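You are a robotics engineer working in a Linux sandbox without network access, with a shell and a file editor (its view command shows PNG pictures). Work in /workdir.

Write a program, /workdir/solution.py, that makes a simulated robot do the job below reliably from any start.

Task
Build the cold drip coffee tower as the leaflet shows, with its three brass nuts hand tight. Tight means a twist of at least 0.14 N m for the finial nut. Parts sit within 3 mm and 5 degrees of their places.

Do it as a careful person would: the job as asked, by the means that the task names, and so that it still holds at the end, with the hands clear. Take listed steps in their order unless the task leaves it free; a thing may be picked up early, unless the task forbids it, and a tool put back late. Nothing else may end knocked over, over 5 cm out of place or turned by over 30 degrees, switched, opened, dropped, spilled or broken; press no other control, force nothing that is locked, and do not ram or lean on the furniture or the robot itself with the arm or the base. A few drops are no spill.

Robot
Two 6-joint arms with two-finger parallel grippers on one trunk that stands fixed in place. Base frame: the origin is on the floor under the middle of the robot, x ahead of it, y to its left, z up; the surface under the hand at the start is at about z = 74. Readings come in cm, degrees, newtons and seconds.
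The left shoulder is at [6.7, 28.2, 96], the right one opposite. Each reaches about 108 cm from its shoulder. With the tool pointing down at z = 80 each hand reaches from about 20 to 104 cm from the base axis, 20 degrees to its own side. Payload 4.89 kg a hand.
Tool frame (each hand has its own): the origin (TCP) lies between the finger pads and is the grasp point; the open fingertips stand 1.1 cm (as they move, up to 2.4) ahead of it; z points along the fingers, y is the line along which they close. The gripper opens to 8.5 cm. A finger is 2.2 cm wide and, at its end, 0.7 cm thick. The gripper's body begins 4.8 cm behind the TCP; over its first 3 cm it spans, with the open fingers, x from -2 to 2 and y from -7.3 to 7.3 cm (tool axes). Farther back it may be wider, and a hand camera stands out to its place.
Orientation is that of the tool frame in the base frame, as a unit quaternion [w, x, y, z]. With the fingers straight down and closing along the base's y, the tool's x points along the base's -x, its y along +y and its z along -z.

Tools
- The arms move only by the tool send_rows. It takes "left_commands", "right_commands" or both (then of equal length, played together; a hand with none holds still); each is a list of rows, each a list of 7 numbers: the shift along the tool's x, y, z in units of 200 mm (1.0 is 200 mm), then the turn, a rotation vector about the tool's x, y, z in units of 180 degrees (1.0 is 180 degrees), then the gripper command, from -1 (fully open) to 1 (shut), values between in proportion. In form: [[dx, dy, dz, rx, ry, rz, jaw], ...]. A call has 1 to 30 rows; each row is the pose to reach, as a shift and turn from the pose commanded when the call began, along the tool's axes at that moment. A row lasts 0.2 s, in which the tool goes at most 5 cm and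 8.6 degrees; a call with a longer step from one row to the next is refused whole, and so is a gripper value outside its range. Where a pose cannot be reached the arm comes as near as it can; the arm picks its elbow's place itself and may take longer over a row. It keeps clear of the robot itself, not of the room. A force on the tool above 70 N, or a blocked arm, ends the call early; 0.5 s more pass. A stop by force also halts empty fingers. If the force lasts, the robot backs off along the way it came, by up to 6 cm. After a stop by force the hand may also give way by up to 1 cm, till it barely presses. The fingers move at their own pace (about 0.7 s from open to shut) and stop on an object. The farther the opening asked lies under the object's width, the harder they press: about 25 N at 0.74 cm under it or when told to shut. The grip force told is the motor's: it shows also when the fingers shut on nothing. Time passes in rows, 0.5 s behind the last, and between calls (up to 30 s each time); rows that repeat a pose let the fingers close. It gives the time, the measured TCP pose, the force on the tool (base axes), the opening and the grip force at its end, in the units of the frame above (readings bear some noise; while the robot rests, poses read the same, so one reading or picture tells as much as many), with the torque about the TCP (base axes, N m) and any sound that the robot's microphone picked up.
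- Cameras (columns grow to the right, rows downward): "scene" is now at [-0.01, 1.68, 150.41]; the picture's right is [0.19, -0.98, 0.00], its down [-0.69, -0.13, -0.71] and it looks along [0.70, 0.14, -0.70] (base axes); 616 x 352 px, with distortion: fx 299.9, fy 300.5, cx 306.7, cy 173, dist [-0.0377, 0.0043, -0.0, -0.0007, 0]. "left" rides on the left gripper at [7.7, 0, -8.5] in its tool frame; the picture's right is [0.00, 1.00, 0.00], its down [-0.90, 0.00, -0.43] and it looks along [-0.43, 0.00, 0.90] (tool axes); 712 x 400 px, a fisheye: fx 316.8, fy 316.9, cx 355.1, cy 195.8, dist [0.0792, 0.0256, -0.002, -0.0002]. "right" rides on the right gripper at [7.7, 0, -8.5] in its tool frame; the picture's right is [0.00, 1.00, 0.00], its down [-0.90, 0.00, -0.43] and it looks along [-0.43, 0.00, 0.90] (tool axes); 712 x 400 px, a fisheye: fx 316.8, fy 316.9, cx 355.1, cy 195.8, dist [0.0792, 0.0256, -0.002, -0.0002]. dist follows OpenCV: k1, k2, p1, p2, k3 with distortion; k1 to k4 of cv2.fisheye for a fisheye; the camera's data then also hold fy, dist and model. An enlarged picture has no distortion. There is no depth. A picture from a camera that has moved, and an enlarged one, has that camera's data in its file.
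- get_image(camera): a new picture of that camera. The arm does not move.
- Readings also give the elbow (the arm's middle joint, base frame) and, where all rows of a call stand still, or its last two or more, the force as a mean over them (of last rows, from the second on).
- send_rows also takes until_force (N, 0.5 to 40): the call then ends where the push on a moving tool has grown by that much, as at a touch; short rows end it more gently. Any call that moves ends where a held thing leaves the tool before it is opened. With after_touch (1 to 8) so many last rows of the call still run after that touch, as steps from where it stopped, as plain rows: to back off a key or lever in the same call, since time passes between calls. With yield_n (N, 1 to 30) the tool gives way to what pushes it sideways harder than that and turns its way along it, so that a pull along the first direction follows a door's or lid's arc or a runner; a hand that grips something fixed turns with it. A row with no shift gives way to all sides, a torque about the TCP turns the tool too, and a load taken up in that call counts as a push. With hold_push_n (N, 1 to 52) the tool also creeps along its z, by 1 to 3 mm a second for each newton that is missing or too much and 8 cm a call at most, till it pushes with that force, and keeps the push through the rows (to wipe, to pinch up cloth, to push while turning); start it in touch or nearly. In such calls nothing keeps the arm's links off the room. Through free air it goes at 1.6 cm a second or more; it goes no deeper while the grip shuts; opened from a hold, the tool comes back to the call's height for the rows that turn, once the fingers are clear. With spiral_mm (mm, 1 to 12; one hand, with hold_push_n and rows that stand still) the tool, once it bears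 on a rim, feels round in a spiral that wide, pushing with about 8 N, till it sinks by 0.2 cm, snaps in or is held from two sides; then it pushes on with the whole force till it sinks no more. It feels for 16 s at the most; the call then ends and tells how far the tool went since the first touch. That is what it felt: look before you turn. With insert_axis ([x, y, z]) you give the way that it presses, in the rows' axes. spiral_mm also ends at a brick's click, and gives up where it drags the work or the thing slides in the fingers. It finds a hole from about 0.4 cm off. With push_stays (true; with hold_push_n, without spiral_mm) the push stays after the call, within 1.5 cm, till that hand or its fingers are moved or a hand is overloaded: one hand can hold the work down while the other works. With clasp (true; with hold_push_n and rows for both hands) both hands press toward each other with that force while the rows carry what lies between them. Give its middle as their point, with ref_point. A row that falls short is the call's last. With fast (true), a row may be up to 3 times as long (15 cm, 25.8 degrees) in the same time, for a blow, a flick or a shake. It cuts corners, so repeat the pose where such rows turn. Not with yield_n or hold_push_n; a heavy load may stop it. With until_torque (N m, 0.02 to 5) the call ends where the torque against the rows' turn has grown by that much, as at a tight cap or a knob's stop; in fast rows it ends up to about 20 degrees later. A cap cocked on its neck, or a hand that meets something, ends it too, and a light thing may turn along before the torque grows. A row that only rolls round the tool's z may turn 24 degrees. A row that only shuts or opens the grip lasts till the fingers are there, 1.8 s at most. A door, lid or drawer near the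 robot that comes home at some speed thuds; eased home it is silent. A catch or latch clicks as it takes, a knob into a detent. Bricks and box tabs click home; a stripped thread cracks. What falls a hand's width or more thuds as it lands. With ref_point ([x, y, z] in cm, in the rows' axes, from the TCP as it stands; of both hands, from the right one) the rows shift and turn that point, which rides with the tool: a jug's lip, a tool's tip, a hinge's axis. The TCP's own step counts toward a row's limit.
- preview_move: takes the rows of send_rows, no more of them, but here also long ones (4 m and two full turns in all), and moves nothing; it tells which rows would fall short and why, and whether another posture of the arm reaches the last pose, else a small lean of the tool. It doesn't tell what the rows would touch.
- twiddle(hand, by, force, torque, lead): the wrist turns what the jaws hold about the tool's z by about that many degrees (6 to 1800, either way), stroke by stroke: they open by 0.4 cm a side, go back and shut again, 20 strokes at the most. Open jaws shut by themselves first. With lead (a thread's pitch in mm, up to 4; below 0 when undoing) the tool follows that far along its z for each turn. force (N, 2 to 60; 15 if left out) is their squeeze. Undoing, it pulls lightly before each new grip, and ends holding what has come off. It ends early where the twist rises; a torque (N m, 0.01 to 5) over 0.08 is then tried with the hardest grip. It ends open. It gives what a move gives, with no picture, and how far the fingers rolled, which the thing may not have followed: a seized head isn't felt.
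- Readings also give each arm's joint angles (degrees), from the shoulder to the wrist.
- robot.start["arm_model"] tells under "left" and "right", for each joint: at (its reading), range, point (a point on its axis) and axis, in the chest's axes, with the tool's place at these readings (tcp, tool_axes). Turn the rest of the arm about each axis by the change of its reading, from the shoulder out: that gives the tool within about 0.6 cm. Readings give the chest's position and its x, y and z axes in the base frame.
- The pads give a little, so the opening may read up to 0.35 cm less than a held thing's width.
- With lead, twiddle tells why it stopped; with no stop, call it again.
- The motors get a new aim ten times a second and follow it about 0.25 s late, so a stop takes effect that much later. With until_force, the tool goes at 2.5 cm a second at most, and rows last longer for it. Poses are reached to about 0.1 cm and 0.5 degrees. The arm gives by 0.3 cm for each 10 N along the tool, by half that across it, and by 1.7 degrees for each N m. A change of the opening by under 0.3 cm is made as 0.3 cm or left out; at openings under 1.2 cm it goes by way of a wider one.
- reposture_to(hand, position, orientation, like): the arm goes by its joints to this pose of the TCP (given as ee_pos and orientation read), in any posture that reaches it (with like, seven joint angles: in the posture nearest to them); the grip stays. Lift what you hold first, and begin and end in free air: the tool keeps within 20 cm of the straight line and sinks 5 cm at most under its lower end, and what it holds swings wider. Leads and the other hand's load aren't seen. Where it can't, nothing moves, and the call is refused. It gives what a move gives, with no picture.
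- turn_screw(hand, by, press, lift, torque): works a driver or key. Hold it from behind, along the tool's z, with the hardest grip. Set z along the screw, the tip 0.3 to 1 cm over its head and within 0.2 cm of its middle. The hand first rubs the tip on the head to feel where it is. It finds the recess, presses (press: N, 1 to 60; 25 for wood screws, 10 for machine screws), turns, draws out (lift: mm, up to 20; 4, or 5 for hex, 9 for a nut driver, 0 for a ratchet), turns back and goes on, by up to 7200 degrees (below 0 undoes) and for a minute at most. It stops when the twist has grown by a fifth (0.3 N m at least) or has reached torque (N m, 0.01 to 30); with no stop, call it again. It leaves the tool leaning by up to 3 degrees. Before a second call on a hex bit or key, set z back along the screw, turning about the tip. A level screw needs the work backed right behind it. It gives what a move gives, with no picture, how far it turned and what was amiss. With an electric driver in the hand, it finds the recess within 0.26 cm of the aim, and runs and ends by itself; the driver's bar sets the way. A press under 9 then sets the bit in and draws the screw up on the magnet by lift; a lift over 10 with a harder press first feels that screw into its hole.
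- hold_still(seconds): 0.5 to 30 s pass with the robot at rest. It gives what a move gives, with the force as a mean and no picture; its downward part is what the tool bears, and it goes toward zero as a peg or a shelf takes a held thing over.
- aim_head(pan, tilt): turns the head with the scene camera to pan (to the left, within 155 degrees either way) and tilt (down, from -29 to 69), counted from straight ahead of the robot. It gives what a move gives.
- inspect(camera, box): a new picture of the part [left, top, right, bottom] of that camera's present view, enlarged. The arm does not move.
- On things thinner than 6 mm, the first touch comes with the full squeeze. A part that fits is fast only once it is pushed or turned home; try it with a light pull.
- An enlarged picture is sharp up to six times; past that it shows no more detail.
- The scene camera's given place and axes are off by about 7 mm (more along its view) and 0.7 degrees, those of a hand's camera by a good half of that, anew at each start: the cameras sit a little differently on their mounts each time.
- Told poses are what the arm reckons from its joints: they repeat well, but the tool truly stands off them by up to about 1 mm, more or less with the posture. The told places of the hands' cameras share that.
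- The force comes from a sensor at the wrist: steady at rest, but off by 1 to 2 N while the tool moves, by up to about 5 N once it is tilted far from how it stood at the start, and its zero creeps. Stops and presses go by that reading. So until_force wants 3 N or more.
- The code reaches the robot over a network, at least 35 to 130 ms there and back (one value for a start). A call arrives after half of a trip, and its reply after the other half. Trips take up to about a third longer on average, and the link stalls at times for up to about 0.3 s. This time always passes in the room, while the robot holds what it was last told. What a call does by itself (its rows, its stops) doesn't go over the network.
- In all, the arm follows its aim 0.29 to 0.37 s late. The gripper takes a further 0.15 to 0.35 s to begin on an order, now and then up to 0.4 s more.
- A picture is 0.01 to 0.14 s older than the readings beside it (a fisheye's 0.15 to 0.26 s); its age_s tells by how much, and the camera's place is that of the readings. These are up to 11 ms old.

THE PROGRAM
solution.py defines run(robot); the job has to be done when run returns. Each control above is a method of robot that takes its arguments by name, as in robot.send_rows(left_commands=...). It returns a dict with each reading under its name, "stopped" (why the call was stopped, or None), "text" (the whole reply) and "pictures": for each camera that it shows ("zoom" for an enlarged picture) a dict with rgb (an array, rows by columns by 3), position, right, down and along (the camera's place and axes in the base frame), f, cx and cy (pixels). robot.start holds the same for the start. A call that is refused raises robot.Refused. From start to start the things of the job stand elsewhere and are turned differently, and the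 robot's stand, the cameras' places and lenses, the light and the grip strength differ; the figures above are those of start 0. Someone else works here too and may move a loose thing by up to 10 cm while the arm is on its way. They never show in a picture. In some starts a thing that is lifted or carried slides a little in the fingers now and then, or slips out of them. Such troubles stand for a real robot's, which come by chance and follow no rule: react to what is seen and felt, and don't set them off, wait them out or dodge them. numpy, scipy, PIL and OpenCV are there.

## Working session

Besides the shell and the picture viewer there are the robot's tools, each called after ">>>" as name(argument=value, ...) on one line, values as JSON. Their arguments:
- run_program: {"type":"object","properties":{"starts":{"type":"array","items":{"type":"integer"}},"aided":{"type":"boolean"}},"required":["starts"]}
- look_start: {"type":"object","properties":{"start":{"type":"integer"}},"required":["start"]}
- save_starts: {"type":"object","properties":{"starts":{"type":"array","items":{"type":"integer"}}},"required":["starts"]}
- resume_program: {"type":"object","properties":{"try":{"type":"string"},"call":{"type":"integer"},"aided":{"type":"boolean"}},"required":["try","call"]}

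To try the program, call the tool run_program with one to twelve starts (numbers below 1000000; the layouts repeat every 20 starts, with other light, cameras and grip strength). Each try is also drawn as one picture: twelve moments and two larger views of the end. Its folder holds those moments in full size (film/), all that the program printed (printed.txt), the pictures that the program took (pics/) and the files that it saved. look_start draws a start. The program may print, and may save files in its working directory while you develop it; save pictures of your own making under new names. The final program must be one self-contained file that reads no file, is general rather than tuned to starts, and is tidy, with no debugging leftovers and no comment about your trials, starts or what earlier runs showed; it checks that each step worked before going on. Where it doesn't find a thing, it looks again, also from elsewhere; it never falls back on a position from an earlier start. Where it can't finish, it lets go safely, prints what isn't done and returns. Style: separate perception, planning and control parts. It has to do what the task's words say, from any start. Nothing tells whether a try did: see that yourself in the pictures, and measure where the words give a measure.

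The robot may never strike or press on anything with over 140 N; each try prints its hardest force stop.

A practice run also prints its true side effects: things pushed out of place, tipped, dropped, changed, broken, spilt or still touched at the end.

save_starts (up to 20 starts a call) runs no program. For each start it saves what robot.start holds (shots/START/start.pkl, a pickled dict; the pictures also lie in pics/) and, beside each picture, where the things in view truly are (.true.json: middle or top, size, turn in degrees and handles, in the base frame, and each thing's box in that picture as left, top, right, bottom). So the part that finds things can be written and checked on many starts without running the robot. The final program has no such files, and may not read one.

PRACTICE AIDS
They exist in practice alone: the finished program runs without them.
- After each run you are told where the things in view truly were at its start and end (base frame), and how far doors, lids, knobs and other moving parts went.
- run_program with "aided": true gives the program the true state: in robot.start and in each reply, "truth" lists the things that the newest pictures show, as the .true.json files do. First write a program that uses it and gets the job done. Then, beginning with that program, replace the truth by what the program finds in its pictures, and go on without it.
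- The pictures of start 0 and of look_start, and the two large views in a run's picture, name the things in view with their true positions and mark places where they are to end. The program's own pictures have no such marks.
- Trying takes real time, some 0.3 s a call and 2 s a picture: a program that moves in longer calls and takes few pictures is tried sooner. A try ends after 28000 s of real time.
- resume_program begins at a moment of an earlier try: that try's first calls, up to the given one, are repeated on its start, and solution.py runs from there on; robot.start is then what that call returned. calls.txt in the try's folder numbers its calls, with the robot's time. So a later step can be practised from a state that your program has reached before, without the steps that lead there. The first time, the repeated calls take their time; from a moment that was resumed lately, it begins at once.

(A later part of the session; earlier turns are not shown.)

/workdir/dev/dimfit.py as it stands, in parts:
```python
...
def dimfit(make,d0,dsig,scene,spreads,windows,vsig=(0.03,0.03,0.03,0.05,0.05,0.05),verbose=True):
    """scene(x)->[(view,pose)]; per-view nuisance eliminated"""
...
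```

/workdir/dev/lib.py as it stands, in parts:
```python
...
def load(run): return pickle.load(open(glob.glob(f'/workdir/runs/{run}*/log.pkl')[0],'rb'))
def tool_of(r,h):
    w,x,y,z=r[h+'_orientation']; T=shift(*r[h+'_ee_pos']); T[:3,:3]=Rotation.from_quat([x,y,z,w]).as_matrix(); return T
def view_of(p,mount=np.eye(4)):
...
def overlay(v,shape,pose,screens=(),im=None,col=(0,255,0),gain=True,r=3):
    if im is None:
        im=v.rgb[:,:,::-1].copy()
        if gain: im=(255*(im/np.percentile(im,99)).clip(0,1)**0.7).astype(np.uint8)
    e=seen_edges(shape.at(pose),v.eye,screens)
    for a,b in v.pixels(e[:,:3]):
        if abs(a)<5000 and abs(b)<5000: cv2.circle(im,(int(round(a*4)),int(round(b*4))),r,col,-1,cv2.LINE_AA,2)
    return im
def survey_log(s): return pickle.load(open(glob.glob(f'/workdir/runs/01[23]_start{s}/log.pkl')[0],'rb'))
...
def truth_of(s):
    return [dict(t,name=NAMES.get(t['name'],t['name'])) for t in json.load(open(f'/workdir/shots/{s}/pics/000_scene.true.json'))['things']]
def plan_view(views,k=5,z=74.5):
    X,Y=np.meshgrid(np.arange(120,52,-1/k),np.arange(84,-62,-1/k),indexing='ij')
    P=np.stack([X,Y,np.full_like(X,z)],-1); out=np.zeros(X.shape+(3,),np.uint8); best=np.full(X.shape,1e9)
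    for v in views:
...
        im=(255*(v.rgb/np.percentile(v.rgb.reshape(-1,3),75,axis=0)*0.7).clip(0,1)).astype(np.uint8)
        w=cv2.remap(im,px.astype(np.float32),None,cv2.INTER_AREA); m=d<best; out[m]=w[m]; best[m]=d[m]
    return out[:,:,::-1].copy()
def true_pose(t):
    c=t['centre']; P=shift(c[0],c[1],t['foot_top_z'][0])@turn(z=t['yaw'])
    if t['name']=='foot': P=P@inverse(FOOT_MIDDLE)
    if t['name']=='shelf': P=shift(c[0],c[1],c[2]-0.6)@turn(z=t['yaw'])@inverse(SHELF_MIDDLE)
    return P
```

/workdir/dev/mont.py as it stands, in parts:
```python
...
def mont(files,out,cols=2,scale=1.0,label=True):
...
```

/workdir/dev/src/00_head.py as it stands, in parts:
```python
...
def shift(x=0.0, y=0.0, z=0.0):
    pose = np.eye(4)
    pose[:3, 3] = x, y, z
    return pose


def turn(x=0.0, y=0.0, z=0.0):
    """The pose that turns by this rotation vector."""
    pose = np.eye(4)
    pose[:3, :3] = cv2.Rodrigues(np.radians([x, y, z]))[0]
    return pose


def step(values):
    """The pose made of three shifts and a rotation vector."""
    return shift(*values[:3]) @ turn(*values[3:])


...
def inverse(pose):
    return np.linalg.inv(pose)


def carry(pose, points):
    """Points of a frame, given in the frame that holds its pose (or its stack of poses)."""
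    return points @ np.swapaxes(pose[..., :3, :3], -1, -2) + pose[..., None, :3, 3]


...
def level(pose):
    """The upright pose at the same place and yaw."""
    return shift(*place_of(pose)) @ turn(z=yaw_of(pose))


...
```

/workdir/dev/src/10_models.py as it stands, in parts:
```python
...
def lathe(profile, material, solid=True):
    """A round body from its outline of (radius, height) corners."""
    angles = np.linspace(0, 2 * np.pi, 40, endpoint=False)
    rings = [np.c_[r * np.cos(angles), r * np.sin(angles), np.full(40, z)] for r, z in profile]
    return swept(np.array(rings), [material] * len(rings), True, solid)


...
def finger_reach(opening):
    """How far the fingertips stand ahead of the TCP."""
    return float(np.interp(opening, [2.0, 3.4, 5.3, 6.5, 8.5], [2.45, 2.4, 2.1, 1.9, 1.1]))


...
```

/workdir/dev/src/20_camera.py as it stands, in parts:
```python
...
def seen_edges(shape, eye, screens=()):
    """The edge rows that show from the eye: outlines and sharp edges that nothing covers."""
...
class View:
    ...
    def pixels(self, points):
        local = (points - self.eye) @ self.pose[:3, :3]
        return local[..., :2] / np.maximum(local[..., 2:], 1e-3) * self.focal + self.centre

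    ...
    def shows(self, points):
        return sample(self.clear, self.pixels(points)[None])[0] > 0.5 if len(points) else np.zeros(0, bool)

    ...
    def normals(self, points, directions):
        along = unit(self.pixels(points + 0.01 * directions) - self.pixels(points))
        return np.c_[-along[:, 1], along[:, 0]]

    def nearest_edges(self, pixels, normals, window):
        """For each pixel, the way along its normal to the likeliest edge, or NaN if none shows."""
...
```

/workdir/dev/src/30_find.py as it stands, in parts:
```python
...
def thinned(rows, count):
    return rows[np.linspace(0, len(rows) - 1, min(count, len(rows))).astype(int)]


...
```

```bash
cd /workdir; cat dev/src/40_arm.py dev/lib.py dev/dimfit.py dev/base.py dev/e1.py dev/mont.py
```

```text
# ======================================================================================
# Planning
# ======================================================================================

def turns(axis, degrees):
    """A stack of poses that turn about one axis (0, 1 or 2)."""
    angles = np.radians(degrees)
    poses = np.zeros(np.shape(angles) + (4, 4)) + np.eye(4)
    i, j = (axis + 1) % 3, (axis + 2) % 3
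    poses[..., i, i] = poses[..., j, j] = np.cos(angles)
    poses[..., j, i], poses[..., i, j] = np.sin(angles), -np.sin(angles)
    return poses


class Arm:
    """One arm with its elbow up. Its angles are heading, lean, elbow, wrist pitch, swing and roll."""

    UPPER, FORE, OFFSET, WRIST, HAND = 42.5, 39.2, 13.33, 10.0, 24.2
    LOW = np.array([-75, -40, 10, -100, -65, -170])
    HIGH = np.array([75, 105, 150, 60, 65, 170])

    def __init__(self, start, hand):
        self.inward = -1 if hand == "left" else 1
        shoulder = np.array(start["arm_model"][hand]["point"][0]) @ np.array(start["chest axes"])
        self.base = shift(*(shoulder + start["chest position"]))

    def angles(self, tools):
        """The angles for tool poses; NaN where a pose is out of reach."""
        wrist = place_of(tools) - self.HAND * tools[..., :3, 2] - place_of(self.base)
        with np.errstate(invalid="ignore"):
            out = np.sqrt(wrist[..., 0] ** 2 + wrist[..., 1] ** 2 - self.OFFSET ** 2)
            heading = np.arctan2(wrist[..., 1], wrist[..., 0]) - np.arctan2(self.inward * self.OFFSET, out)
            local = turns(2, -np.degrees(heading)) @ tools
            pitch = np.arctan2(-local[..., 0, 2], -local[..., 2, 2])
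            swing = np.arcsin(np.clip(local[..., 1, 2], -1, 1))
            roll = np.arctan2(-local[..., 1, 0], local[..., 1, 1])
            x, z = out - self.WRIST * np.cos(pitch), wrist[..., 2] + self.WRIST * np.sin(pitch)
            elbow = np.arccos((x * x + z * z - self.UPPER ** 2 - self.FORE ** 2) / (2 * self.UPPER * self.FORE))
            lean = np.arctan2(x, z) - np.arctan2(self.FORE * np.sin(elbow), self.UPPER + self.FORE * np.cos(elbow))
        return np.degrees(np.stack([heading, lean, elbow, pitch, swing, roll], -1))

    def allows(self, angles):
        return ((angles >= self.LOW) & (angles <= self.HIGH)).all(-1)

    def joints(self, angles):
        """The places of the elbow and of the wrist's three joints."""
        heading, lean, elbow, pitch = np.moveaxis(np.radians(angles[..., :4]), -1, 0)
        zero = np.zeros_like(heading)
        first = self.UPPER * np.stack([np.sin(lean), zero, np.cos(lean)], -1)
        second = first + self.FORE * np.stack([np.sin(lean + elbow), zero, np.cos(lean + elbow)], -1)
        third = second + [0, self.inward * self.OFFSET, 0]
        fourth = third + self.WRIST * np.stack([np.cos(pitch), zero, -np.sin(pitch)], -1)
        return carry(self.base @ turns(2, angles[..., 0]), np.stack([first, second, third, fourth], -2))

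    def tools(self, angles):
        poses = (turns(2, angles[..., 0]) @ turns(1, angles[..., 3]) @ turns(0, angles[..., 4])
                 @ turns(2, angles[..., 5]) @ pointing_down())
        poses[..., :3, 3] = self.joints(angles)[..., 3, :] + self.HAND * poses[..., :3, 2]
        return poses
import glob,pickle,sys,time,json
sys.path.insert(0,'/workdir/dev')
from mont import mont
for f in sorted(glob.glob('/workdir/dev/src/*.py')): exec(compile(open(f).read(),f,'exec'))
np.set_printoptions(suppress=True,precision=3,linewidth=200)
def load(run): return pickle.load(open(glob.glob(f'/workdir/runs/{run}*/log.pkl')[0],'rb'))
def tool_of(r,h):
    w,x,y,z=r[h+'_orientation']; T=shift(*r[h+'_ee_pos']); T[:3,:3]=Rotation.from_quat([x,y,z,w]).as_matrix(); return T
def view_of(p,mount=np.eye(4)):
    v=View(p,tool_of(p['pose'],p['hand']),p['pose'][p['hand']+'_width'],mount); v.hand=p['hand']; v.raw=p; v.rgb=p['rgb']; return v
def overlay(v,shape,pose,screens=(),im=None,col=(0,255,0),gain=True,r=3):
    if im is None:
        im=v.rgb[:,:,::-1].copy()
        if gain: im=(255*(im/np.percentile(im,99)).clip(0,1)**0.7).astype(np.uint8)
    e=seen_edges(shape.at(pose),v.eye,screens)
    for a,b in v.pixels(e[:,:3]):
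        if abs(a)<5000 and abs(b)<5000: cv2.circle(im,(int(round(a*4)),int(round(b*4))),r,col,-1,cv2.LINE_AA,2)
    return im
def survey_log(s): return pickle.load(open(glob.glob(f'/workdir/runs/01[23]_start{s}/log.pkl')[0],'rb'))
def start_of(s): return pickle.load(open(f'/workdir/shots/{s}/start.pkl','rb'))
NAMES={'tower foot':'foot','tower shelf':'shelf','carafe funnel':'funnel','amber grounds barrel':'barrel','drip spreader':'spreader','drip valve':'valve'}
def truth_of(s):
    return [dict(t,name=NAMES.get(t['name'],t['name'])) for t in json.load(open(f'/workdir/shots/{s}/pics/000_scene.true.json'))['things']]
def plan_view(views,k=5,z=74.5):
    X,Y=np.meshgrid(np.arange(120,52,-1/k),np.arange(84,-62,-1/k),indexing='ij')
    P=np.stack([X,Y,np.full_like(X,z)],-1); out=np.zeros(X.shape+(3,),np.uint8); best=np.full(X.shape,1e9)
    for v in views:
        px=v.pixels(P); d=np.abs(Y-v.eye[1]); d[sample(v.clear,px)<0.5]=1e9
        im=(255*(v.rgb/np.percentile(v.rgb.reshape(-1,3),75,axis=0)*0.7).clip(0,1)).astype(np.uint8)
        w=cv2.remap(im,px.astype(np.float32),None,cv2.INTER_AREA); m=d<best; out[m]=w[m]; best[m]=d[m]
    return out[:,:,::-1].copy()
def true_pose(t):
    c=t['centre']; P=shift(c[0],c[1],t['foot_top_z'][0])@turn(z=t['yaw'])
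    if t['name']=='foot': P=P@inverse(FOOT_MIDDLE)
    if t['name']=='shelf': P=shift(c[0],c[1],c[2]-0.6)@turn(z=t['yaw'])@inverse(SHELF_MIDDLE)
    return P
exec(open('/workdir/dev/lib.py').read())
def seen_idx(shape,eye,screens=()):
    e=shape.edges; view=eye-e[:,:3]
    a,b=(e[:,6:9]*view).sum(1)>0,(e[:,9:12]*view).sum(1)>0
    i=np.where((a!=b)|(a&(e[:,12]>0)))[0]
    return i[~hidden(e[i,:3],eye,np.concatenate([shape.triangles,*screens]))]
def dimfit(make,d0,dsig,scene,spreads,windows,vsig=(0.03,0.03,0.03,0.05,0.05,0.05),verbose=True):
    """scene(x)->[(view,pose)]; per-view nuisance eliminated"""
    d0=np.array(d0,float); d=d0.copy(); spreads=np.array(spreads,float); x=np.zeros(len(spreads)); nv=len(scene(x)); N=np.zeros((nv,6)); vsig=np.array(vsig)
    for win in windows:
        sh=make(d); D=[]
        for k in range(len(d)):
            for h in (1e-4,-1e-4,1e-6):
                dd=d.copy(); dd[k]+=h; s2=make(dd)
                if len(s2.edges)==len(sh.edges): break
            D.append((s2.edges[:,:3]-sh.edges[:,:3])/h)
        M=[]; shown=0
        def pix(v,P,pts,n): return v.pixels(carry(v.tool@step(n)@inverse(v.tool)@P,pts))
        for j,(v,P) in enumerate(scene(x)):
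            Q=v.tool@step(N[j])@inverse(v.tool)@P
            i=seen_idx(sh,carry(inverse(Q),v.eye[None])[0]); i=i[v.shows(carry(Q,sh.edges[i,:3]))]
            pts=carry(Q,sh.edges[i,:3]); px=v.pixels(pts); nr=v.normals(pts,sh.edges[i,3:6]@Q[:3,:3].T); shown+=len(i)
            off=v.nearest_edges(px,nr,max(2,round(win*v.focal/np.linalg.norm(pts-v.eye,axis=1).mean()))) if len(i) else np.zeros(0)
            g=~np.isnan(off); M.append((i[g],nr[g],(px*nr).sum(1)[g]+off[g]))
        def res(x,E,N): return np.concatenate([(pix(v,P,E[i],N[j])*nr).sum(1)-aim for j,((v,P),(i,nr,aim)) in enumerate(zip(scene(x),M))])
        E=sh.edges[:,:3]; r=res(x,E,N); owner=np.concatenate([np.full(len(m[0]),j) for j,m in enumerate(M)])
        J=[(res(x+1e-3*e,E,N)-r)/1e-3 for e in np.eye(len(x))]+[(res(x,E+1e-3*Dk,N)-r)/1e-3 for Dk in D]
        JN=[(res(x,E,N+1e-3*e)-r)/1e-3 for e in np.eye(6)]
        J=np.column_stack(J+[JN[k]*(owner==j) for j in range(nv) for k in range(6)])
        sig=np.r_[spreads,dsig*np.ones(len(d)),np.tile(vsig,nv)]; cur=np.r_[x,d-d0,N.ravel()]; c=np.zeros(len(sig))
        for _ in range(8):
            rest=r+J@c; w=0.1/(max(0.5,1.2*np.median(np.abs(rest)))**2+rest**2)
            H=J.T@(J*w[:,None])+np.diag(sig**-2.); c=-np.linalg.solve(H,J.T@(w*r)+cur/sig**2)
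        x=x+c[:len(x)]; d=d+c[len(x):len(x)+len(d)]; N=N+c[len(x)+len(d):].reshape(nv,6)
    sd=np.sqrt(np.diag(np.linalg.inv(H))); rest=r+J@c
    if verbose: print('share',round((np.abs(rest)<1.8).sum()/shown,2),'med',np.median(np.abs(rest)).round(2),'dims',d.round(3),'+-',sd[len(x):len(x)+len(d)].round(3))
    scene(x); return x,d,N,sd
import math, pickle, time
import numpy as np, cv2
from scipy.spatial.transform import Rotation as Rot

def q2R(q):
    return Rot.from_quat([q[1],q[2],q[3],q[0]]).as_matrix()
def Rz(a): 
    c,s=math.cos(math.radians(a)),math.sin(math.radians(a)); return np.array([[c,-s,0],[s,c,0],[0,0,1.]])
def Ry(a):
    c,s=math.cos(math.radians(a)),math.sin(math.radians(a)); return np.array([[c,0,s],[0,1.,0],[-s,0,c]])
def Rx(a):
    c,s=math.cos(math.radians(a)),math.sin(math.radians(a)); return np.array([[1.,0,0],[0,c,-s],[0,s,c]])
DOWN=np.diag([-1.,1.,-1.])
def toolR(yaw,pitch=0): return Rz(yaw)@Ry(-pitch)@DOWN
def wrap(a): return (a+180)%360-180
def unit(v): return v/np.linalg.norm(v)

class Kin:
    """q = heading, upper arm lean, elbow, wrist pitch, wrist swing, roll (own convention)"""
    def __init__(s,start,hand):
        m=start['arm_model'][hand]; c=np.array(start['chest position'])
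        keep=[i for i,r in enumerate(m['range']) if r[1]>r[0]]
        s.keep=keep
        s.P=np.array(m['point'])[keep]+c; s.A=np.array([unit(np.array(m['axis'][i])) for i in keep]); s.at=np.array(m['at'])[keep]
        s.rng=np.array(m['range'])[keep]; s.tcp=np.array(m['tcp'])+c; s.R=np.array(m['tool_axes']).T
    def fk(s,q):
        R=np.eye(3); t=np.zeros(3); pts=[]; ax=[]
        for P,A,d in zip(s.P,s.A,np.radians(q-s.at)):
            pts.append(R@P+t); ax.append(R@A)
            Ri=Rot.from_rotvec(A*d).as_matrix(); t=t+R@(P-Ri@P); R=R@Ri
        return R@s.tcp+t,R@s.R,np.array(pts),np.array(ax)
    def ik(s,p,R,q0):
        q=np.array(q0,float)
        for it in range(80):
            pp,RR,pts,ax=s.fk(q)
            e=np.r_[p-pp,20*Rot.from_matrix(R@RR.T).as_rotvec()]
            if np.linalg.norm(e)<0.01: return q
            J=np.vstack([np.cross(ax,pp-pts).T,20*ax.T])
            dq=np.degrees(np.linalg.solve(J.T@J+1.0*np.eye(6),J.T@e))
            dq*=min(1,20/np.abs(dq).max())
            q=q+dq; q[5]=wrap(q[5]); q[:5]=np.clip(q[:5],s.rng[:5,0],s.rng[:5,1])
        return None

def cam_axes(pic): return np.array([pic['right'],pic['down'],pic['along']],float).T
def project(pic,X):
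    c=(np.asarray(X,float)-pic['position'])@cam_axes(pic)
    x,y=c[...,0]/c[...,2],c[...,1]/c[...,2]
    m=pic.get('model')
    if m=='fisheye':
        r=np.hypot(x,y)+1e-12; t=np.arctan2(np.hypot(c[...,0],c[...,1]),c[...,2]); k=pic['dist']
        td=t*(1+k[0]*t**2+k[1]*t**4+k[2]*t**6+k[3]*t**8); rr=np.hypot(c[...,0],c[...,1])+1e-12; x,y=c[...,0]*td/rr,c[...,1]*td/rr
    elif m=='radial':
        k1,k2,p1,p2,k3=pic['dist']; r2=x*x+y*y; g=1+k1*r2+k2*r2**2+k3*r2**3
        x,y=x*g+2*p1*x*y+p2*(r2+2*x*x),y*g+p1*(r2+2*y*y)+2*p2*x*y
    return np.stack([pic['f']*x+pic['cx'],pic.get('fy',pic['f'])*y+pic['cy']],-1)

class Bot:
    def __init__(s,robot):
        s.r=robot; s.last=robot.start
        s.jaw={'left':-1,'right':-1}
        s.kin={h:Kin(robot.start,h) for h in s.jaw}
        s.log=[]
        s.mount={}
        for h in s.jaw:
            pic=dict(robot.start['pictures'][h]); p,R=s.pose(h)
            s.mount[h]=(R.T@(pic['position']-p),R.T@cam_axes(pic),pic)
    def pose(s,h):
        return np.array(s.last[h+'_ee_pos']),q2R(s.last[h+'_orientation'])
    def q(s,h): return np.array(s.last[h+'_joint angles'])[s.kin[h].keep]
    def rows(s,h,poses,**kw):
        while poses:
            p0,R0=s.pose(h)
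            rows=[[*(R0.T@(p-p0)/20),*(Rot.from_matrix(R0.T@R).as_rotvec(degrees=True)/180),s.jaw[h]] for p,R in poses[:20]]
            poses=poses[20:]
            s.last=s.r.send_rows(**{h+'_commands':[[float(x) for x in r] for r in rows]},**kw)
            if s.last['stopped']: print('STOP',s.last['stopped']); break
        return s.last
    def move(s,h,p,R=None,jaw=None,step=4.0,hold=1,**kw):
        if jaw is not None: s.jaw[h]=jaw
        p=np.array(p,float); p0,R0=s.pose(h)
        if R is None: R=R0
        rv=Rot.from_matrix(R0.T@R).as_rotvec(degrees=True)
        n=int(max(1,math.ceil(np.linalg.norm(p-p0)/step),math.ceil(np.linalg.norm(rv)/7.5)))
        poses=[(p0+(p-p0)*k/n,R0@Rot.from_rotvec(rv*k/n,degrees=True).as_matrix()) for k in range(1,n+1)]
        return s.rows(h,poses+[poses[-1]]*hold,**kw)
    def jmove(s,h,p,R,jaw=None):
        if jaw is not None: s.jaw[h]=jaw
        k=s.kin[h]; q0=s.q(h); p=np.array(p,float)
        q1=k.ik(p,R,q0)
        if q1 is None or abs(q1[5])>174: print('no ik',h,p,q1); return None
        n=4
        while True:
            P=[k.fk(q0+(q1-q0)*i/n)[:2] for i in range(n+1)]
            if max(np.linalg.norm(a[0]-b[0]) for a,b in zip(P,P[1:]))<4.2 and max(Rot.from_matrix(a[1].T@b[1]).magnitude() for a,b in zip(P,P[1:]))<math.radians(7.5): break
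            n+=2
        s.rows(h,P[1:]+[(p,R)])
        return s.move(h,p,R)
    def grip(s,h,w):
        s.jaw[h]=float(np.clip(1-2*w/8.5,-1,1))
        s.last=s.r.send_rows(**{h+'_commands':[[0,0,0,0,0,0,s.jaw[h]]]}); return s.last
    def cam(s,h):
        p,R=s.pose(h); t,A,pic=s.mount[h]; d=dict(pic); M=R@A
        d.update(position=p+R@t,right=M[:,0],down=M[:,1],along=M[:,2]); return d
    def keep(s,tag,h,r,key):
        pic=dict(r['pictures'][key]); pic.update(tag=tag,hand=h,pose={k:v for k,v in s.last.items() if k not in('pictures','text','arm_model','truth')},truth=r.get('truth')); s.log.append(pic); return pic
    def shot(s,h,tag=''):
        return s.keep(tag,h,s.r.get_image(camera=h),h)
    def zoom(s,h,c,rad,tag=''):
        c=np.array(c,float); cam=s.cam(h)
        d=np.array([[i,j,k] for i in(-1,0,1) for j in(-1,0,1) for k in(-1,0,1) if i or j or k],float); d/=np.linalg.norm(d,axis=1)[:,None]
        uv=project(cam,c+rad*d); lo=uv.min(0); hi=uv.max(0)
        box=[int(max(0,lo[0])),int(max(0,lo[1])),int(min(711,hi[0])),int(min(399,hi[1]))]
        try: return s.keep(tag,h,s.r.inspect(camera=h,box=box),'zoom')
        except s.r.Refused as e: print('refused',box,e)
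    def zbox(s,h,box,tag=''):
        return s.keep(tag,h,s.r.inspect(camera=h,box=box),'zoom')
    def aim(s,h,c,dist,yaw,pitch,off=20):
        """pose whose camera sees c at dist, off degrees from tool z toward the fingers"""
        R=toolR(yaw,pitch); ray=R@np.array([-math.sin(math.radians(off)),0,math.cos(math.radians(off))])
        return np.array(c)-dist*ray-R@np.array([7.7,0,-8.5]),R
    def save(s,name='log.pkl'):
        pickle.dump(s.log,open(name,'wb'))
def run(robot):
    b=Bot(robot)
    b.jmove('right',[45,-50,110],DOWN)
    for h,y,yaw in [('left',58,-90),('left',42,90),('left',22,90),('right',0,-90),('right',-20,-90),('right',-38,90)]:
        if (h,y)==('right',0): b.jmove('left',[45,50,110],DOWN)
        R=toolR(yaw,-12); p=np.array([83,y,116])+R@np.array([-7.7,0,8.5])
        b.jmove(h,p,R)
        b.zbox(h,[155,0,555,240],'sq')
    b.save()
import sys,cv2,numpy as np
def mont(files,out,cols=2,scale=1.0,label=True):
    ims=[cv2.imread(f) if isinstance(f,str) else f for f in files]
    if scale!=1: ims=[cv2.resize(i,None,fx=scale,fy=scale,interpolation=cv2.INTER_CUBIC if scale>1 else cv2.INTER_AREA) for i in ims]
    h=max(i.shape[0] for i in ims); w=max(i.shape[1] for i in ims)
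    rows=(len(ims)+cols-1)//cols
    M=np.zeros((rows*h,cols*w,3),np.uint8)
    for k,i in enumerate(ims):
        i=i.copy()
        if label and isinstance(files[k],str): cv2.putText(i,files[k].split('/')[-1],(3,14),0,0.5,(0,255,0),1)
        M[k//cols*h:k//cols*h+i.shape[0],k%cols*w:k%cols*w+i.shape[1]]=i
    cv2.imwrite(out,M)
if __name__=='__main__':
    mont(sys.argv[4:],sys.argv[1],int(sys.argv[2]),float(sys.argv[3]))
```

View /workdir/start0/pics/000_scene.png

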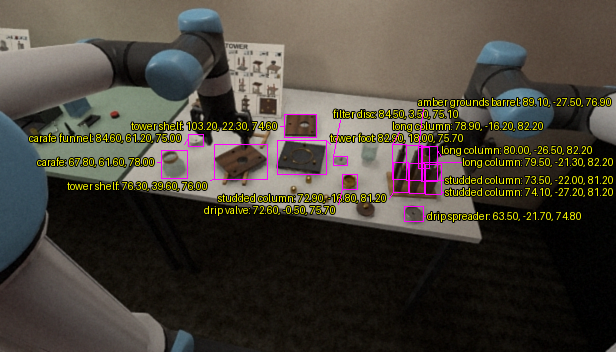

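```bash
cd /workdir; cat > /tmp/pv.py <<'E'
exec(open('/workdir/dev/lib.py').read())
M=pickle.load(open('dev/survey_mounts.pkl','rb'))
ims=[]
for s in (0,1,10,17):
    vs=[view_of(p,M[s][p['hand']]) for p in survey_log(s)]
    ims.append(plan_view(vs))
mont(ims,'/tmp/a.png',2,1)
E
python /tmp/pv.py; python -c "
import json;print(json.load(open('/workdir/shots/0/pics/000_scene.true.json')))" | head -c 2500
```

```text
{'time_s': 0.0, 'things': [{'name': 'tower foot', 'centre': [82.9, 18.0, 75.7], 'size': [16.0, 14.6, 3.5], 'yaw': -90.0, 'tilt': 0, 'foot_top_z': [74.0, 77.5], 'box': [277, 140, 326, 174]}, {'name': 'long column', 'centre': [78.9, -16.2, 82.2], 'size': [2.0, 2.0, 14.5], 'yaw': -84.0, 'tilt': 0, 'foot_top_z': [75.0, 89.5], 'box': [392, 144, 406, 179]}, {'name': 'studded column', 'centre': [72.9, -16.8, 81.2], 'size': [2.0, 2.0, 12.4], 'yaw': -84.0, 'tilt': 0, 'foot_top_z': [75.0, 87.4], 'box': [393, 162, 408, 192]}, {'name': 'long column', 'centre': [79.5, -21.3, 82.2], 'size': [2.0, 2.0, 14.5], 'yaw': -84.0, 'tilt': 0, 'foot_top_z': [75.0, 89.5], 'box': [406, 145, 422, 180]}, {'name': 'studded column', 'centre': [73.5, -22.0, 81.2], 'size': [2.0, 2.0, 12.4], 'yaw': -84.0, 'tilt': 0, 'foot_top_z': [75.0, 87.4], 'box': [409, 163, 424, 193]}, {'name': 'long column', 'centre': [80.0, -26.5, 82.2], 'size': [2.0, 2.0, 14.5], 'yaw': -84.0, 'tilt': 0, 'foot_top_z': [75.0, 89.5], 'box': [421, 146, 437, 181]}, {'name': 'studded column', 'centre': [74.1, -27.2, 81.2], 'size': [2.0, 2.0, 12.4], 'yaw': -84.0, 'tilt': 0, 'foot_top_z': [75.0, 87.4], 'box': [425, 164, 441, 194]}, {'name': 'tower shelf', 'centre': [76.3, 39.6, 76.0], 'size': [14.4, 13.0, 1.2], 'yaw': -36.0, 'tilt': 0, 'foot_top_z': [75.4, 76.6], 'box': [214, 144, 267, 179]}, {'name': 'tower shelf', 'centre':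 [103.2, 22.3, 74.6], 'size': [14.4, 13.0, 1.2], 'yaw': 10.0, 'tilt': 0, 'foot_top_z': [74.0, 75.2], 'box': [284, 114, 316, 137]}, {'name': 'carafe', 'centre': [67.8, 61.6, 78.0], 'size': [7.6, 7.6, 8.0], 'yaw': -3.0, 'tilt': 0, 'foot_top_z': [74.0, 82.0], 'box': [161, 150, 187, 178]}, {'name': 'carafe funnel', 'centre': [84.6, 61.2, 75.0], 'size': [5.4, 5.4, 2.0], 'yaw': 121.0, 'tilt': 0, 'foot_top_z': [74.0, 76.0], 'box': [188, 134, 203, 146]}, {'name': 'filter holder', 'centre': [97.9, 51.0, 75.5], 'size': [6.0, 6.0, 3.1], 'yaw': -128.0, 'tilt': 0, 'foot_top_z': [74.0, 77.1]}, {'name': 'filter disc', 'centre': [84.5, 3.5, 75.1], 'size': [5.1, 5.1, 2.2], 'yaw': -53.0, 'tilt': 0, 'foot_top_z': [74.0, 76.2], 'box': [333, 156, 347, 165]}, {'name': 'amber grounds barrel', 'centre': [89.1, -27.5, 76.9], 'size': [5.2, 5.2, 5.8], 'yaw': 75.0, 'tilt': 0, 'foot_top_z': [74.0, 79.8], 'box': [418, 147, 429, 168]}, {'name': 'drip spreader', 'centre': [63.5, -21.7, 74.8], 'size': [5.4, 5.4, 1.7], 'yaw': -142.0, 'tilt': 0, 'foot_top_z': [74.0, 75.7], 'box': [404, 206, 423, 221]}, {'name': 'drip valve', 'centre': [7
```

View /tmp/a.png

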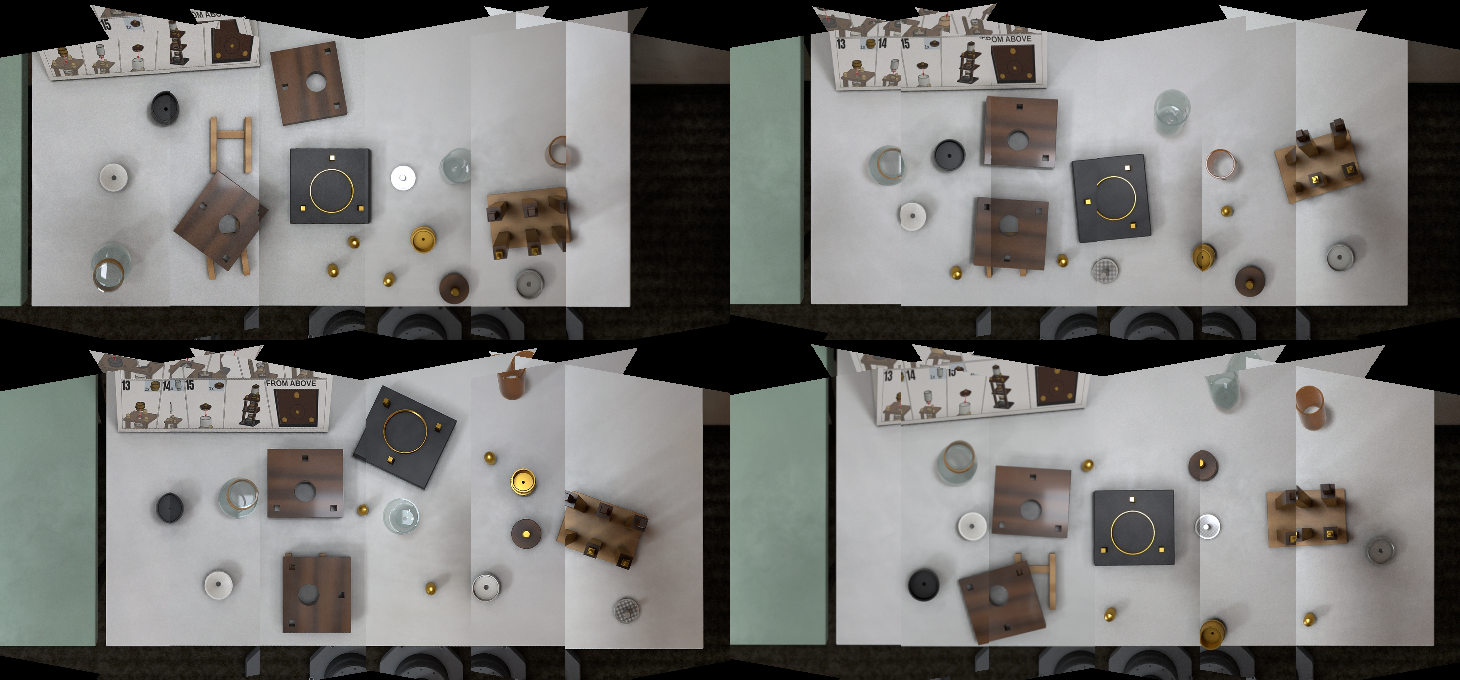

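```bash
cd /workdir; cat > /tmp/v.py <<'E'
exec(open('/workdir/dev/lib.py').read())
L=load('007')
for i,p in enumerate(L): print(i,p['tag'],p['hand'],p['rgb'].shape,round(p['f']),end=' | ')
ims=[L[i]['rgb'][:,:,::-1] for b in (0,5,10,15) for i in range(b,b+5)]
ims=[(255*(im/np.percentile(im,99)).clip(0,1)**0.7).astype(np.uint8) for im in ims]
mont(ims,'/tmp/a.png',5,0.45)
E
python /tmp/v.py
```

```text
0 carafe left (712, 712, 3) 1239 | 1 carafe left (712, 712, 3) 1531 | 2 carafe held left (400, 712, 3) 317 | 3 carafe side right (712, 712, 3) 1379 | 4 carafe side right (712, 712, 3) 1381 | 5 funnel left (712, 712, 3) 1643 | 6 funnel left (712, 712, 3) 2114 | 7 funnel held left (400, 712, 3) 317 | 8 funnel side right (712, 712, 3) 1911 | 9 funnel side right (712, 712, 3) 1929 | 10 holder left (712, 712, 3) 1564 | 11 holder left (712, 712, 3) 2012 | 12 holder held left (400, 712, 3) 317 | 13 holder side right (712, 712, 3) 1815 | 14 holder side right (712, 712, 3) 1811 | 15 disc left (712, 712, 3) 1653 | 16 disc left (712, 712, 3) 2091 | 17 disc held left (400, 712, 3) 317 | 18 disc side right (712, 712, 3) 1922 | 19 disc side right (712, 712, 3) 1927 | 20 nut left (712, 712, 3) 2223 | 21 nut left (712, 712, 3) 2656 | 22 nut held left (400, 712, 3) 317 | 23 nut side right (712, 712, 3) 2574 | 24 nut side right (712, 712, 3) 2579 | 25 barrel right (712, 712, 3) 2656 | 26 barrel right (712, 712, 3) 2656 | 27 barrel held right (400, 712, 3) 317 | 28 barrel side left (712, 712, 3) 1688 | 29 barrel side left (712, 712, 3) 1706 | 30 spreader right (712, 712, 3) 2583 | 31 spreader right (712, 712, 3) 2656 | 32 spreader held right (400, 712, 3) 317 | 33 spreader side left (712, 712, 3) 1906 | 34 spreader side left (712, 712, 3) 1927 | 35 valve right (712, 712, 3) 2583 | 36 valve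 right (712, 712, 3) 2656 | 37 valve held right (400, 712, 3) 317 | 38 valve side left (712, 712, 3) 1915 | 39 valve side left (712, 712, 3) 1927 | 40 lid right (712, 712, 3) 2273 | 41 lid right (712, 712, 3) 2656 | 42 lid held right (400, 712, 3) 317 | 43 lid side left (712, 712, 3) 1690 | 44 lid side left (712, 712, 3) 1694 | 45 long right (712, 712, 3) 1449 | 46 long right (712, 712, 3) 1396 | 47 long held right (400, 712, 3) 317 | 48 long side left (712, 712, 3) 1200 | 49 long side left (712, 712, 3) 1200 | 50 stud right (712, 712, 3) 1316 | 51 stud right (712, 712, 3) 1602 | 52 stud held right (400, 712, 3) 317 | 53 stud side left (712, 712, 3) 1379 | 54 stud side left (712, 712, 3) 1379 | 55 glass right (712, 712, 3) 2051 | 56 glass right (712, 712, 3) 2154 | 57 shelf left (712, 712, 3) 804 | 58 shelf left (712, 712, 3) 818 | 59 shelf left (712, 712, 3) 1011 | 
```

View /tmp/a.png

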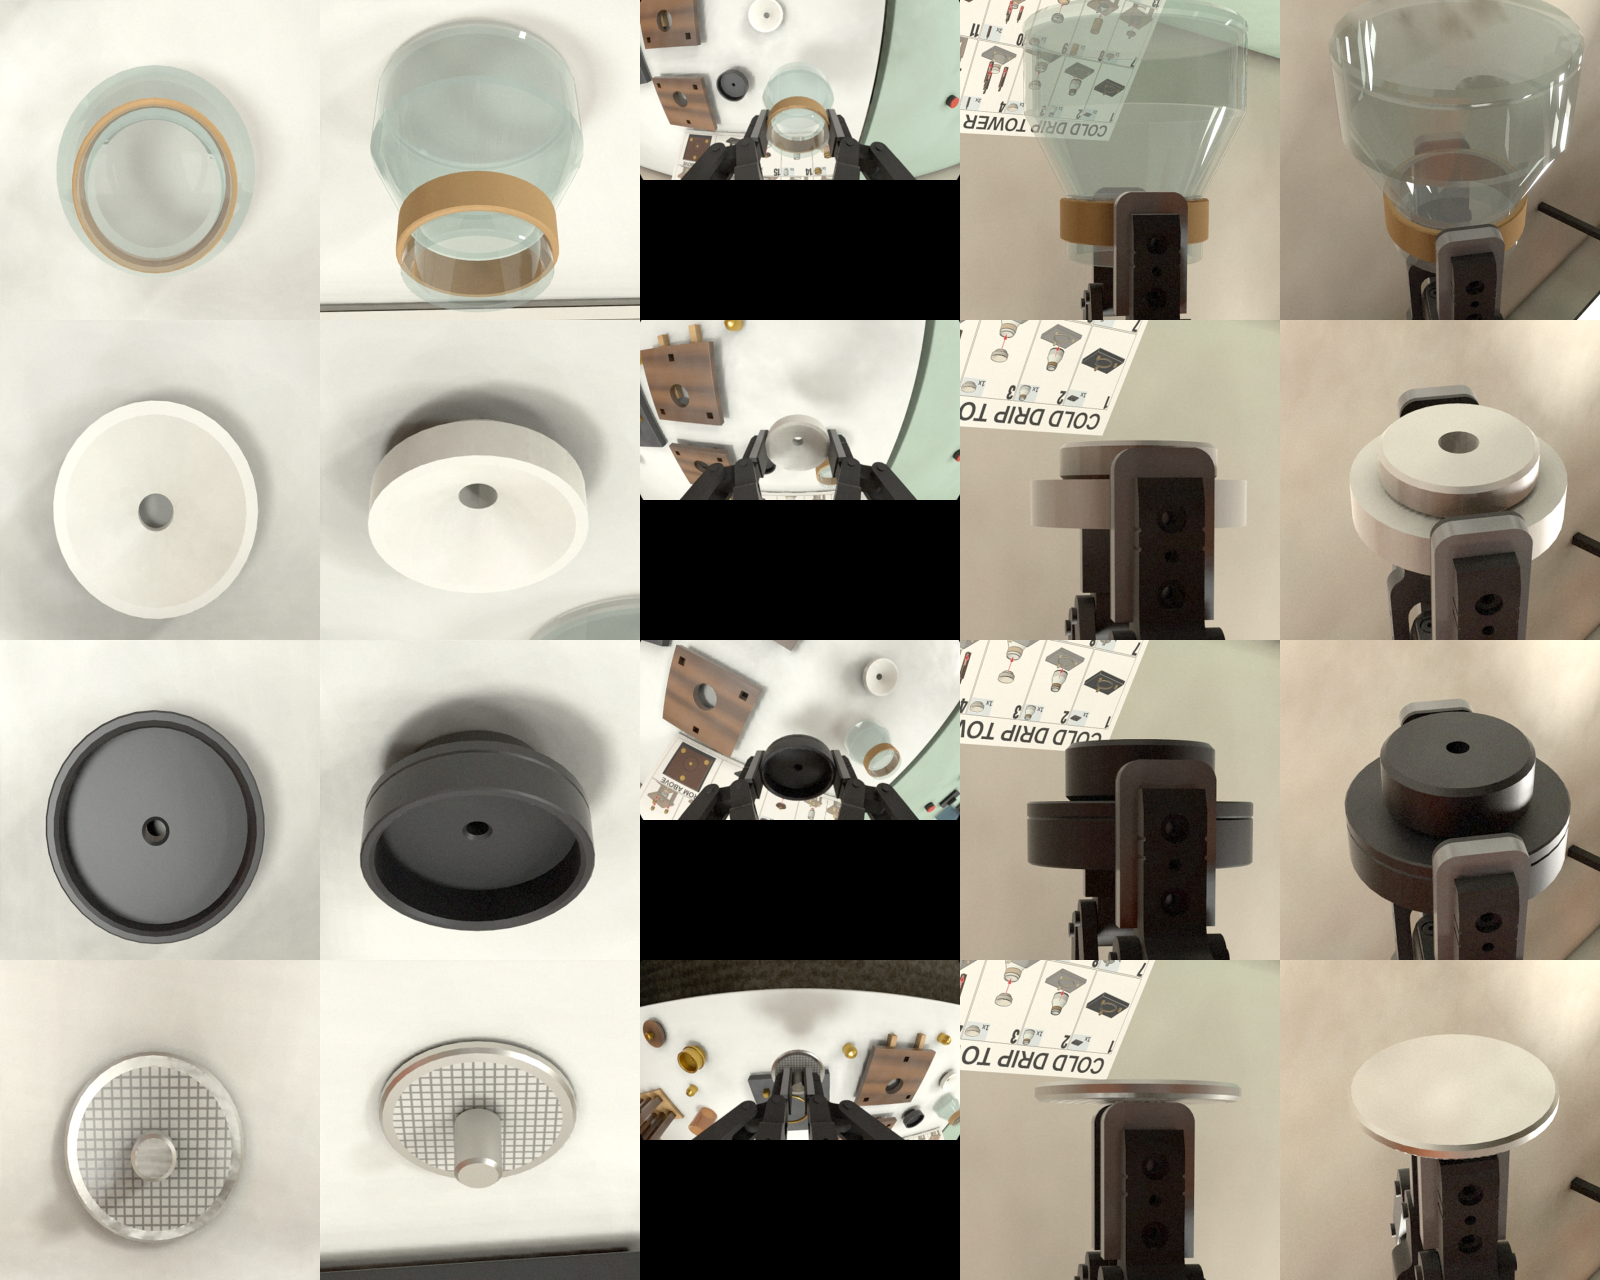

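```bash
cd /workdir; cat > dev/fitround.py <<'E'
exec(open('/workdir/dev/dimfit.py').read())
L=load('007'); C=dict(zip(HANDS,np.load('dev/cal1.npy')))
T={t['name']:true_pose(t) for t in truth_of(1)}
T['lid']=shift(64.1,-19.75,74); T['nut']=shift(68.26,17.6,74); T['water glass']=shift(95.7,-3.4,74)
def other(h): return 'left' if h=='right' else 'right'
def heldview(i,shape):
    v=view_of(L[i],C[L[i]['hand']]); h=other(v.hand); tool=tool_of(L[i]['pose'],h); w=L[i]['pose'][h+'_width']
    # mask the holding fingers
    pad,tip=w/2,finger_reach(w); m=np.ones(v.clear.shape,np.uint8)
    near=1 if (inverse(tool)@np.r_[v.eye,1])[1]>0 else -1
    cs=[(x,near*y,z) for x in (-1.2,1.2) for y,z in ((pad-.05,tip+.1),(pad+1.0,tip+.1),(pad-.05,-4),(pad+2.5,-4))]
    cv2.fillConvexPoly(m,cv2.convexHull(v.pixels(carry(tool,np.array(cs))).astype(np.int32)),0); v.clear=v.clear*m
    best=(-1,None)
    for z in np.arange(-1,9,0.05):
        P=tool@shift(z=z)@turn(x=180)
        e=thinned(seen_edges(shape,carry(inverse(P),v.eye[None])[0]),200); pts=carry(P,e[:,:3]); ok=v.shows(pts)
        if ok.sum()<40: continue
        o=v.nearest_edges(v.pixels(pts[ok]),v.normals(pts[ok],e[ok,3:6]@P[:3,:3].T),12)
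        s=np.nan_to_num(np.exp(-(o/6)**2)).sum()
        if s>best[0]: best=(s,P)
    return v,best[1]
def go(kind,make,d0,table,held,dsig=0.08,wins=(0.2,0.15,0.1,0.07,0.05,0.05)):
    sh=make(np.array(d0,float)); tv=[view_of(L[i],C[L[i]['hand']]) for i in table]; hv=[heldview(i,sh) for i in held]
    P0=level(T[kind]); P0[2,3]=74
    def scene(x): return [(v,shift(x[0],x[1],x[2])@P0) for v in tv]+[(v,P@step(np.r_[x[3+5*k:8+5*k],0])) for k,(v,P) in enumerate(hv)]
    sp=[0.3,0.3,0.03]+[0.2,0.2,0.3,1.5,1.5]*len(hv)
    x,d,N,sd=dimfit(make,d0,dsig,scene,sp,wins)
    sh=make(d)
    return [overlay(v,sh,v.tool@step(n)@inverse(v.tool)@P,r=5) for (v,P),n in zip(scene(x),N)],d
E
cat > /tmp/f.py <<'E'
exec(open('/workdir/dev/fitround.py').read())
ims=[]
def carafe(d):
    R,z1,rn,z2,z3,rc,H,ri,ch=d
    return (lathe([(0,0),(R-ch,0),(R,ch),(R,z1),(rn,z2)],GLASS)+lathe([(rn,z3),(rn,H),(ri,H),(ri,z3)],GLASS)+lathe([(rn,z2),(rc,z2),(rc,z3),(rn,z3),(rn,z2)],BEECH))
ims+=go('carafe',carafe,[3.8,3.0,2.35,5.9,7.2,2.58,8,2.07,0.15],[0,1],[3,4],0.15)[0]
def funnel(d):
    r0,ch,z1,R,H,ri,rh,zh=d
    return lathe([(0,0),(r0-ch,0),(r0,ch),(r0,z1),(R,z1),(R,H),(ri,H),(rh,zh),(rh,0)],CHINA)
ims+=go('funnel',funnel,[1.95,0.1,0.9,2.7,2,2.42,0.45,0.9],[5,6],[8,9])[0]
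def holder(d):
    r0,ch,z1,R,H,ri,ci,zf,rh,co,zg=d
    return lathe([(0,0),(r0-ch,0),(r0,ch),(r0,z1),(R-co,z1),(R,z1+co),(R,zg-0.03),(R-0.03,zg),(R,zg+0.03),(R,H-co),(R-co,H),(ri+ci,H),(ri,H-ci),(ri,zf),(rh,zf),(rh-0.08,zf-0.5)],BLACK)
ims+=go('filter holder',holder,[1.95,0.15,1.4,3,3.1,2.7,0.08,1.9,0.38,0.05,1.85],[10,11],[13,14])[0]
mont(ims,'/tmp/a.png',4,0.65)
E
time python /tmp/f.py
```

```text
share 0.71 med 0.36 dims [3.809 2.987 2.38  5.933 7.288 2.603 7.926 2.039 0.13 ] +- [0.006 0.01  0.004 0.013 0.014 0.004 0.014 0.004 0.007]
share 0.75 med 0.13 dims [1.977 0.122 0.901 2.71  2.009 2.403 0.496 0.911] +- [0.006 0.004 0.007 0.005 0.009 0.005 0.004 0.012]
share 0.61 med 0.55 dims [ 1.972  0.149  1.539  2.963  3.038  2.762  0.002  1.912  0.396 -0.017  1.907] +- [0.006 0.005 0.008 0.005 0.01  0.006 0.005 0.017 0.007 0.004 0.008]
real	0m11.621s
user	0m14.315s
sys	0m0.193s
```

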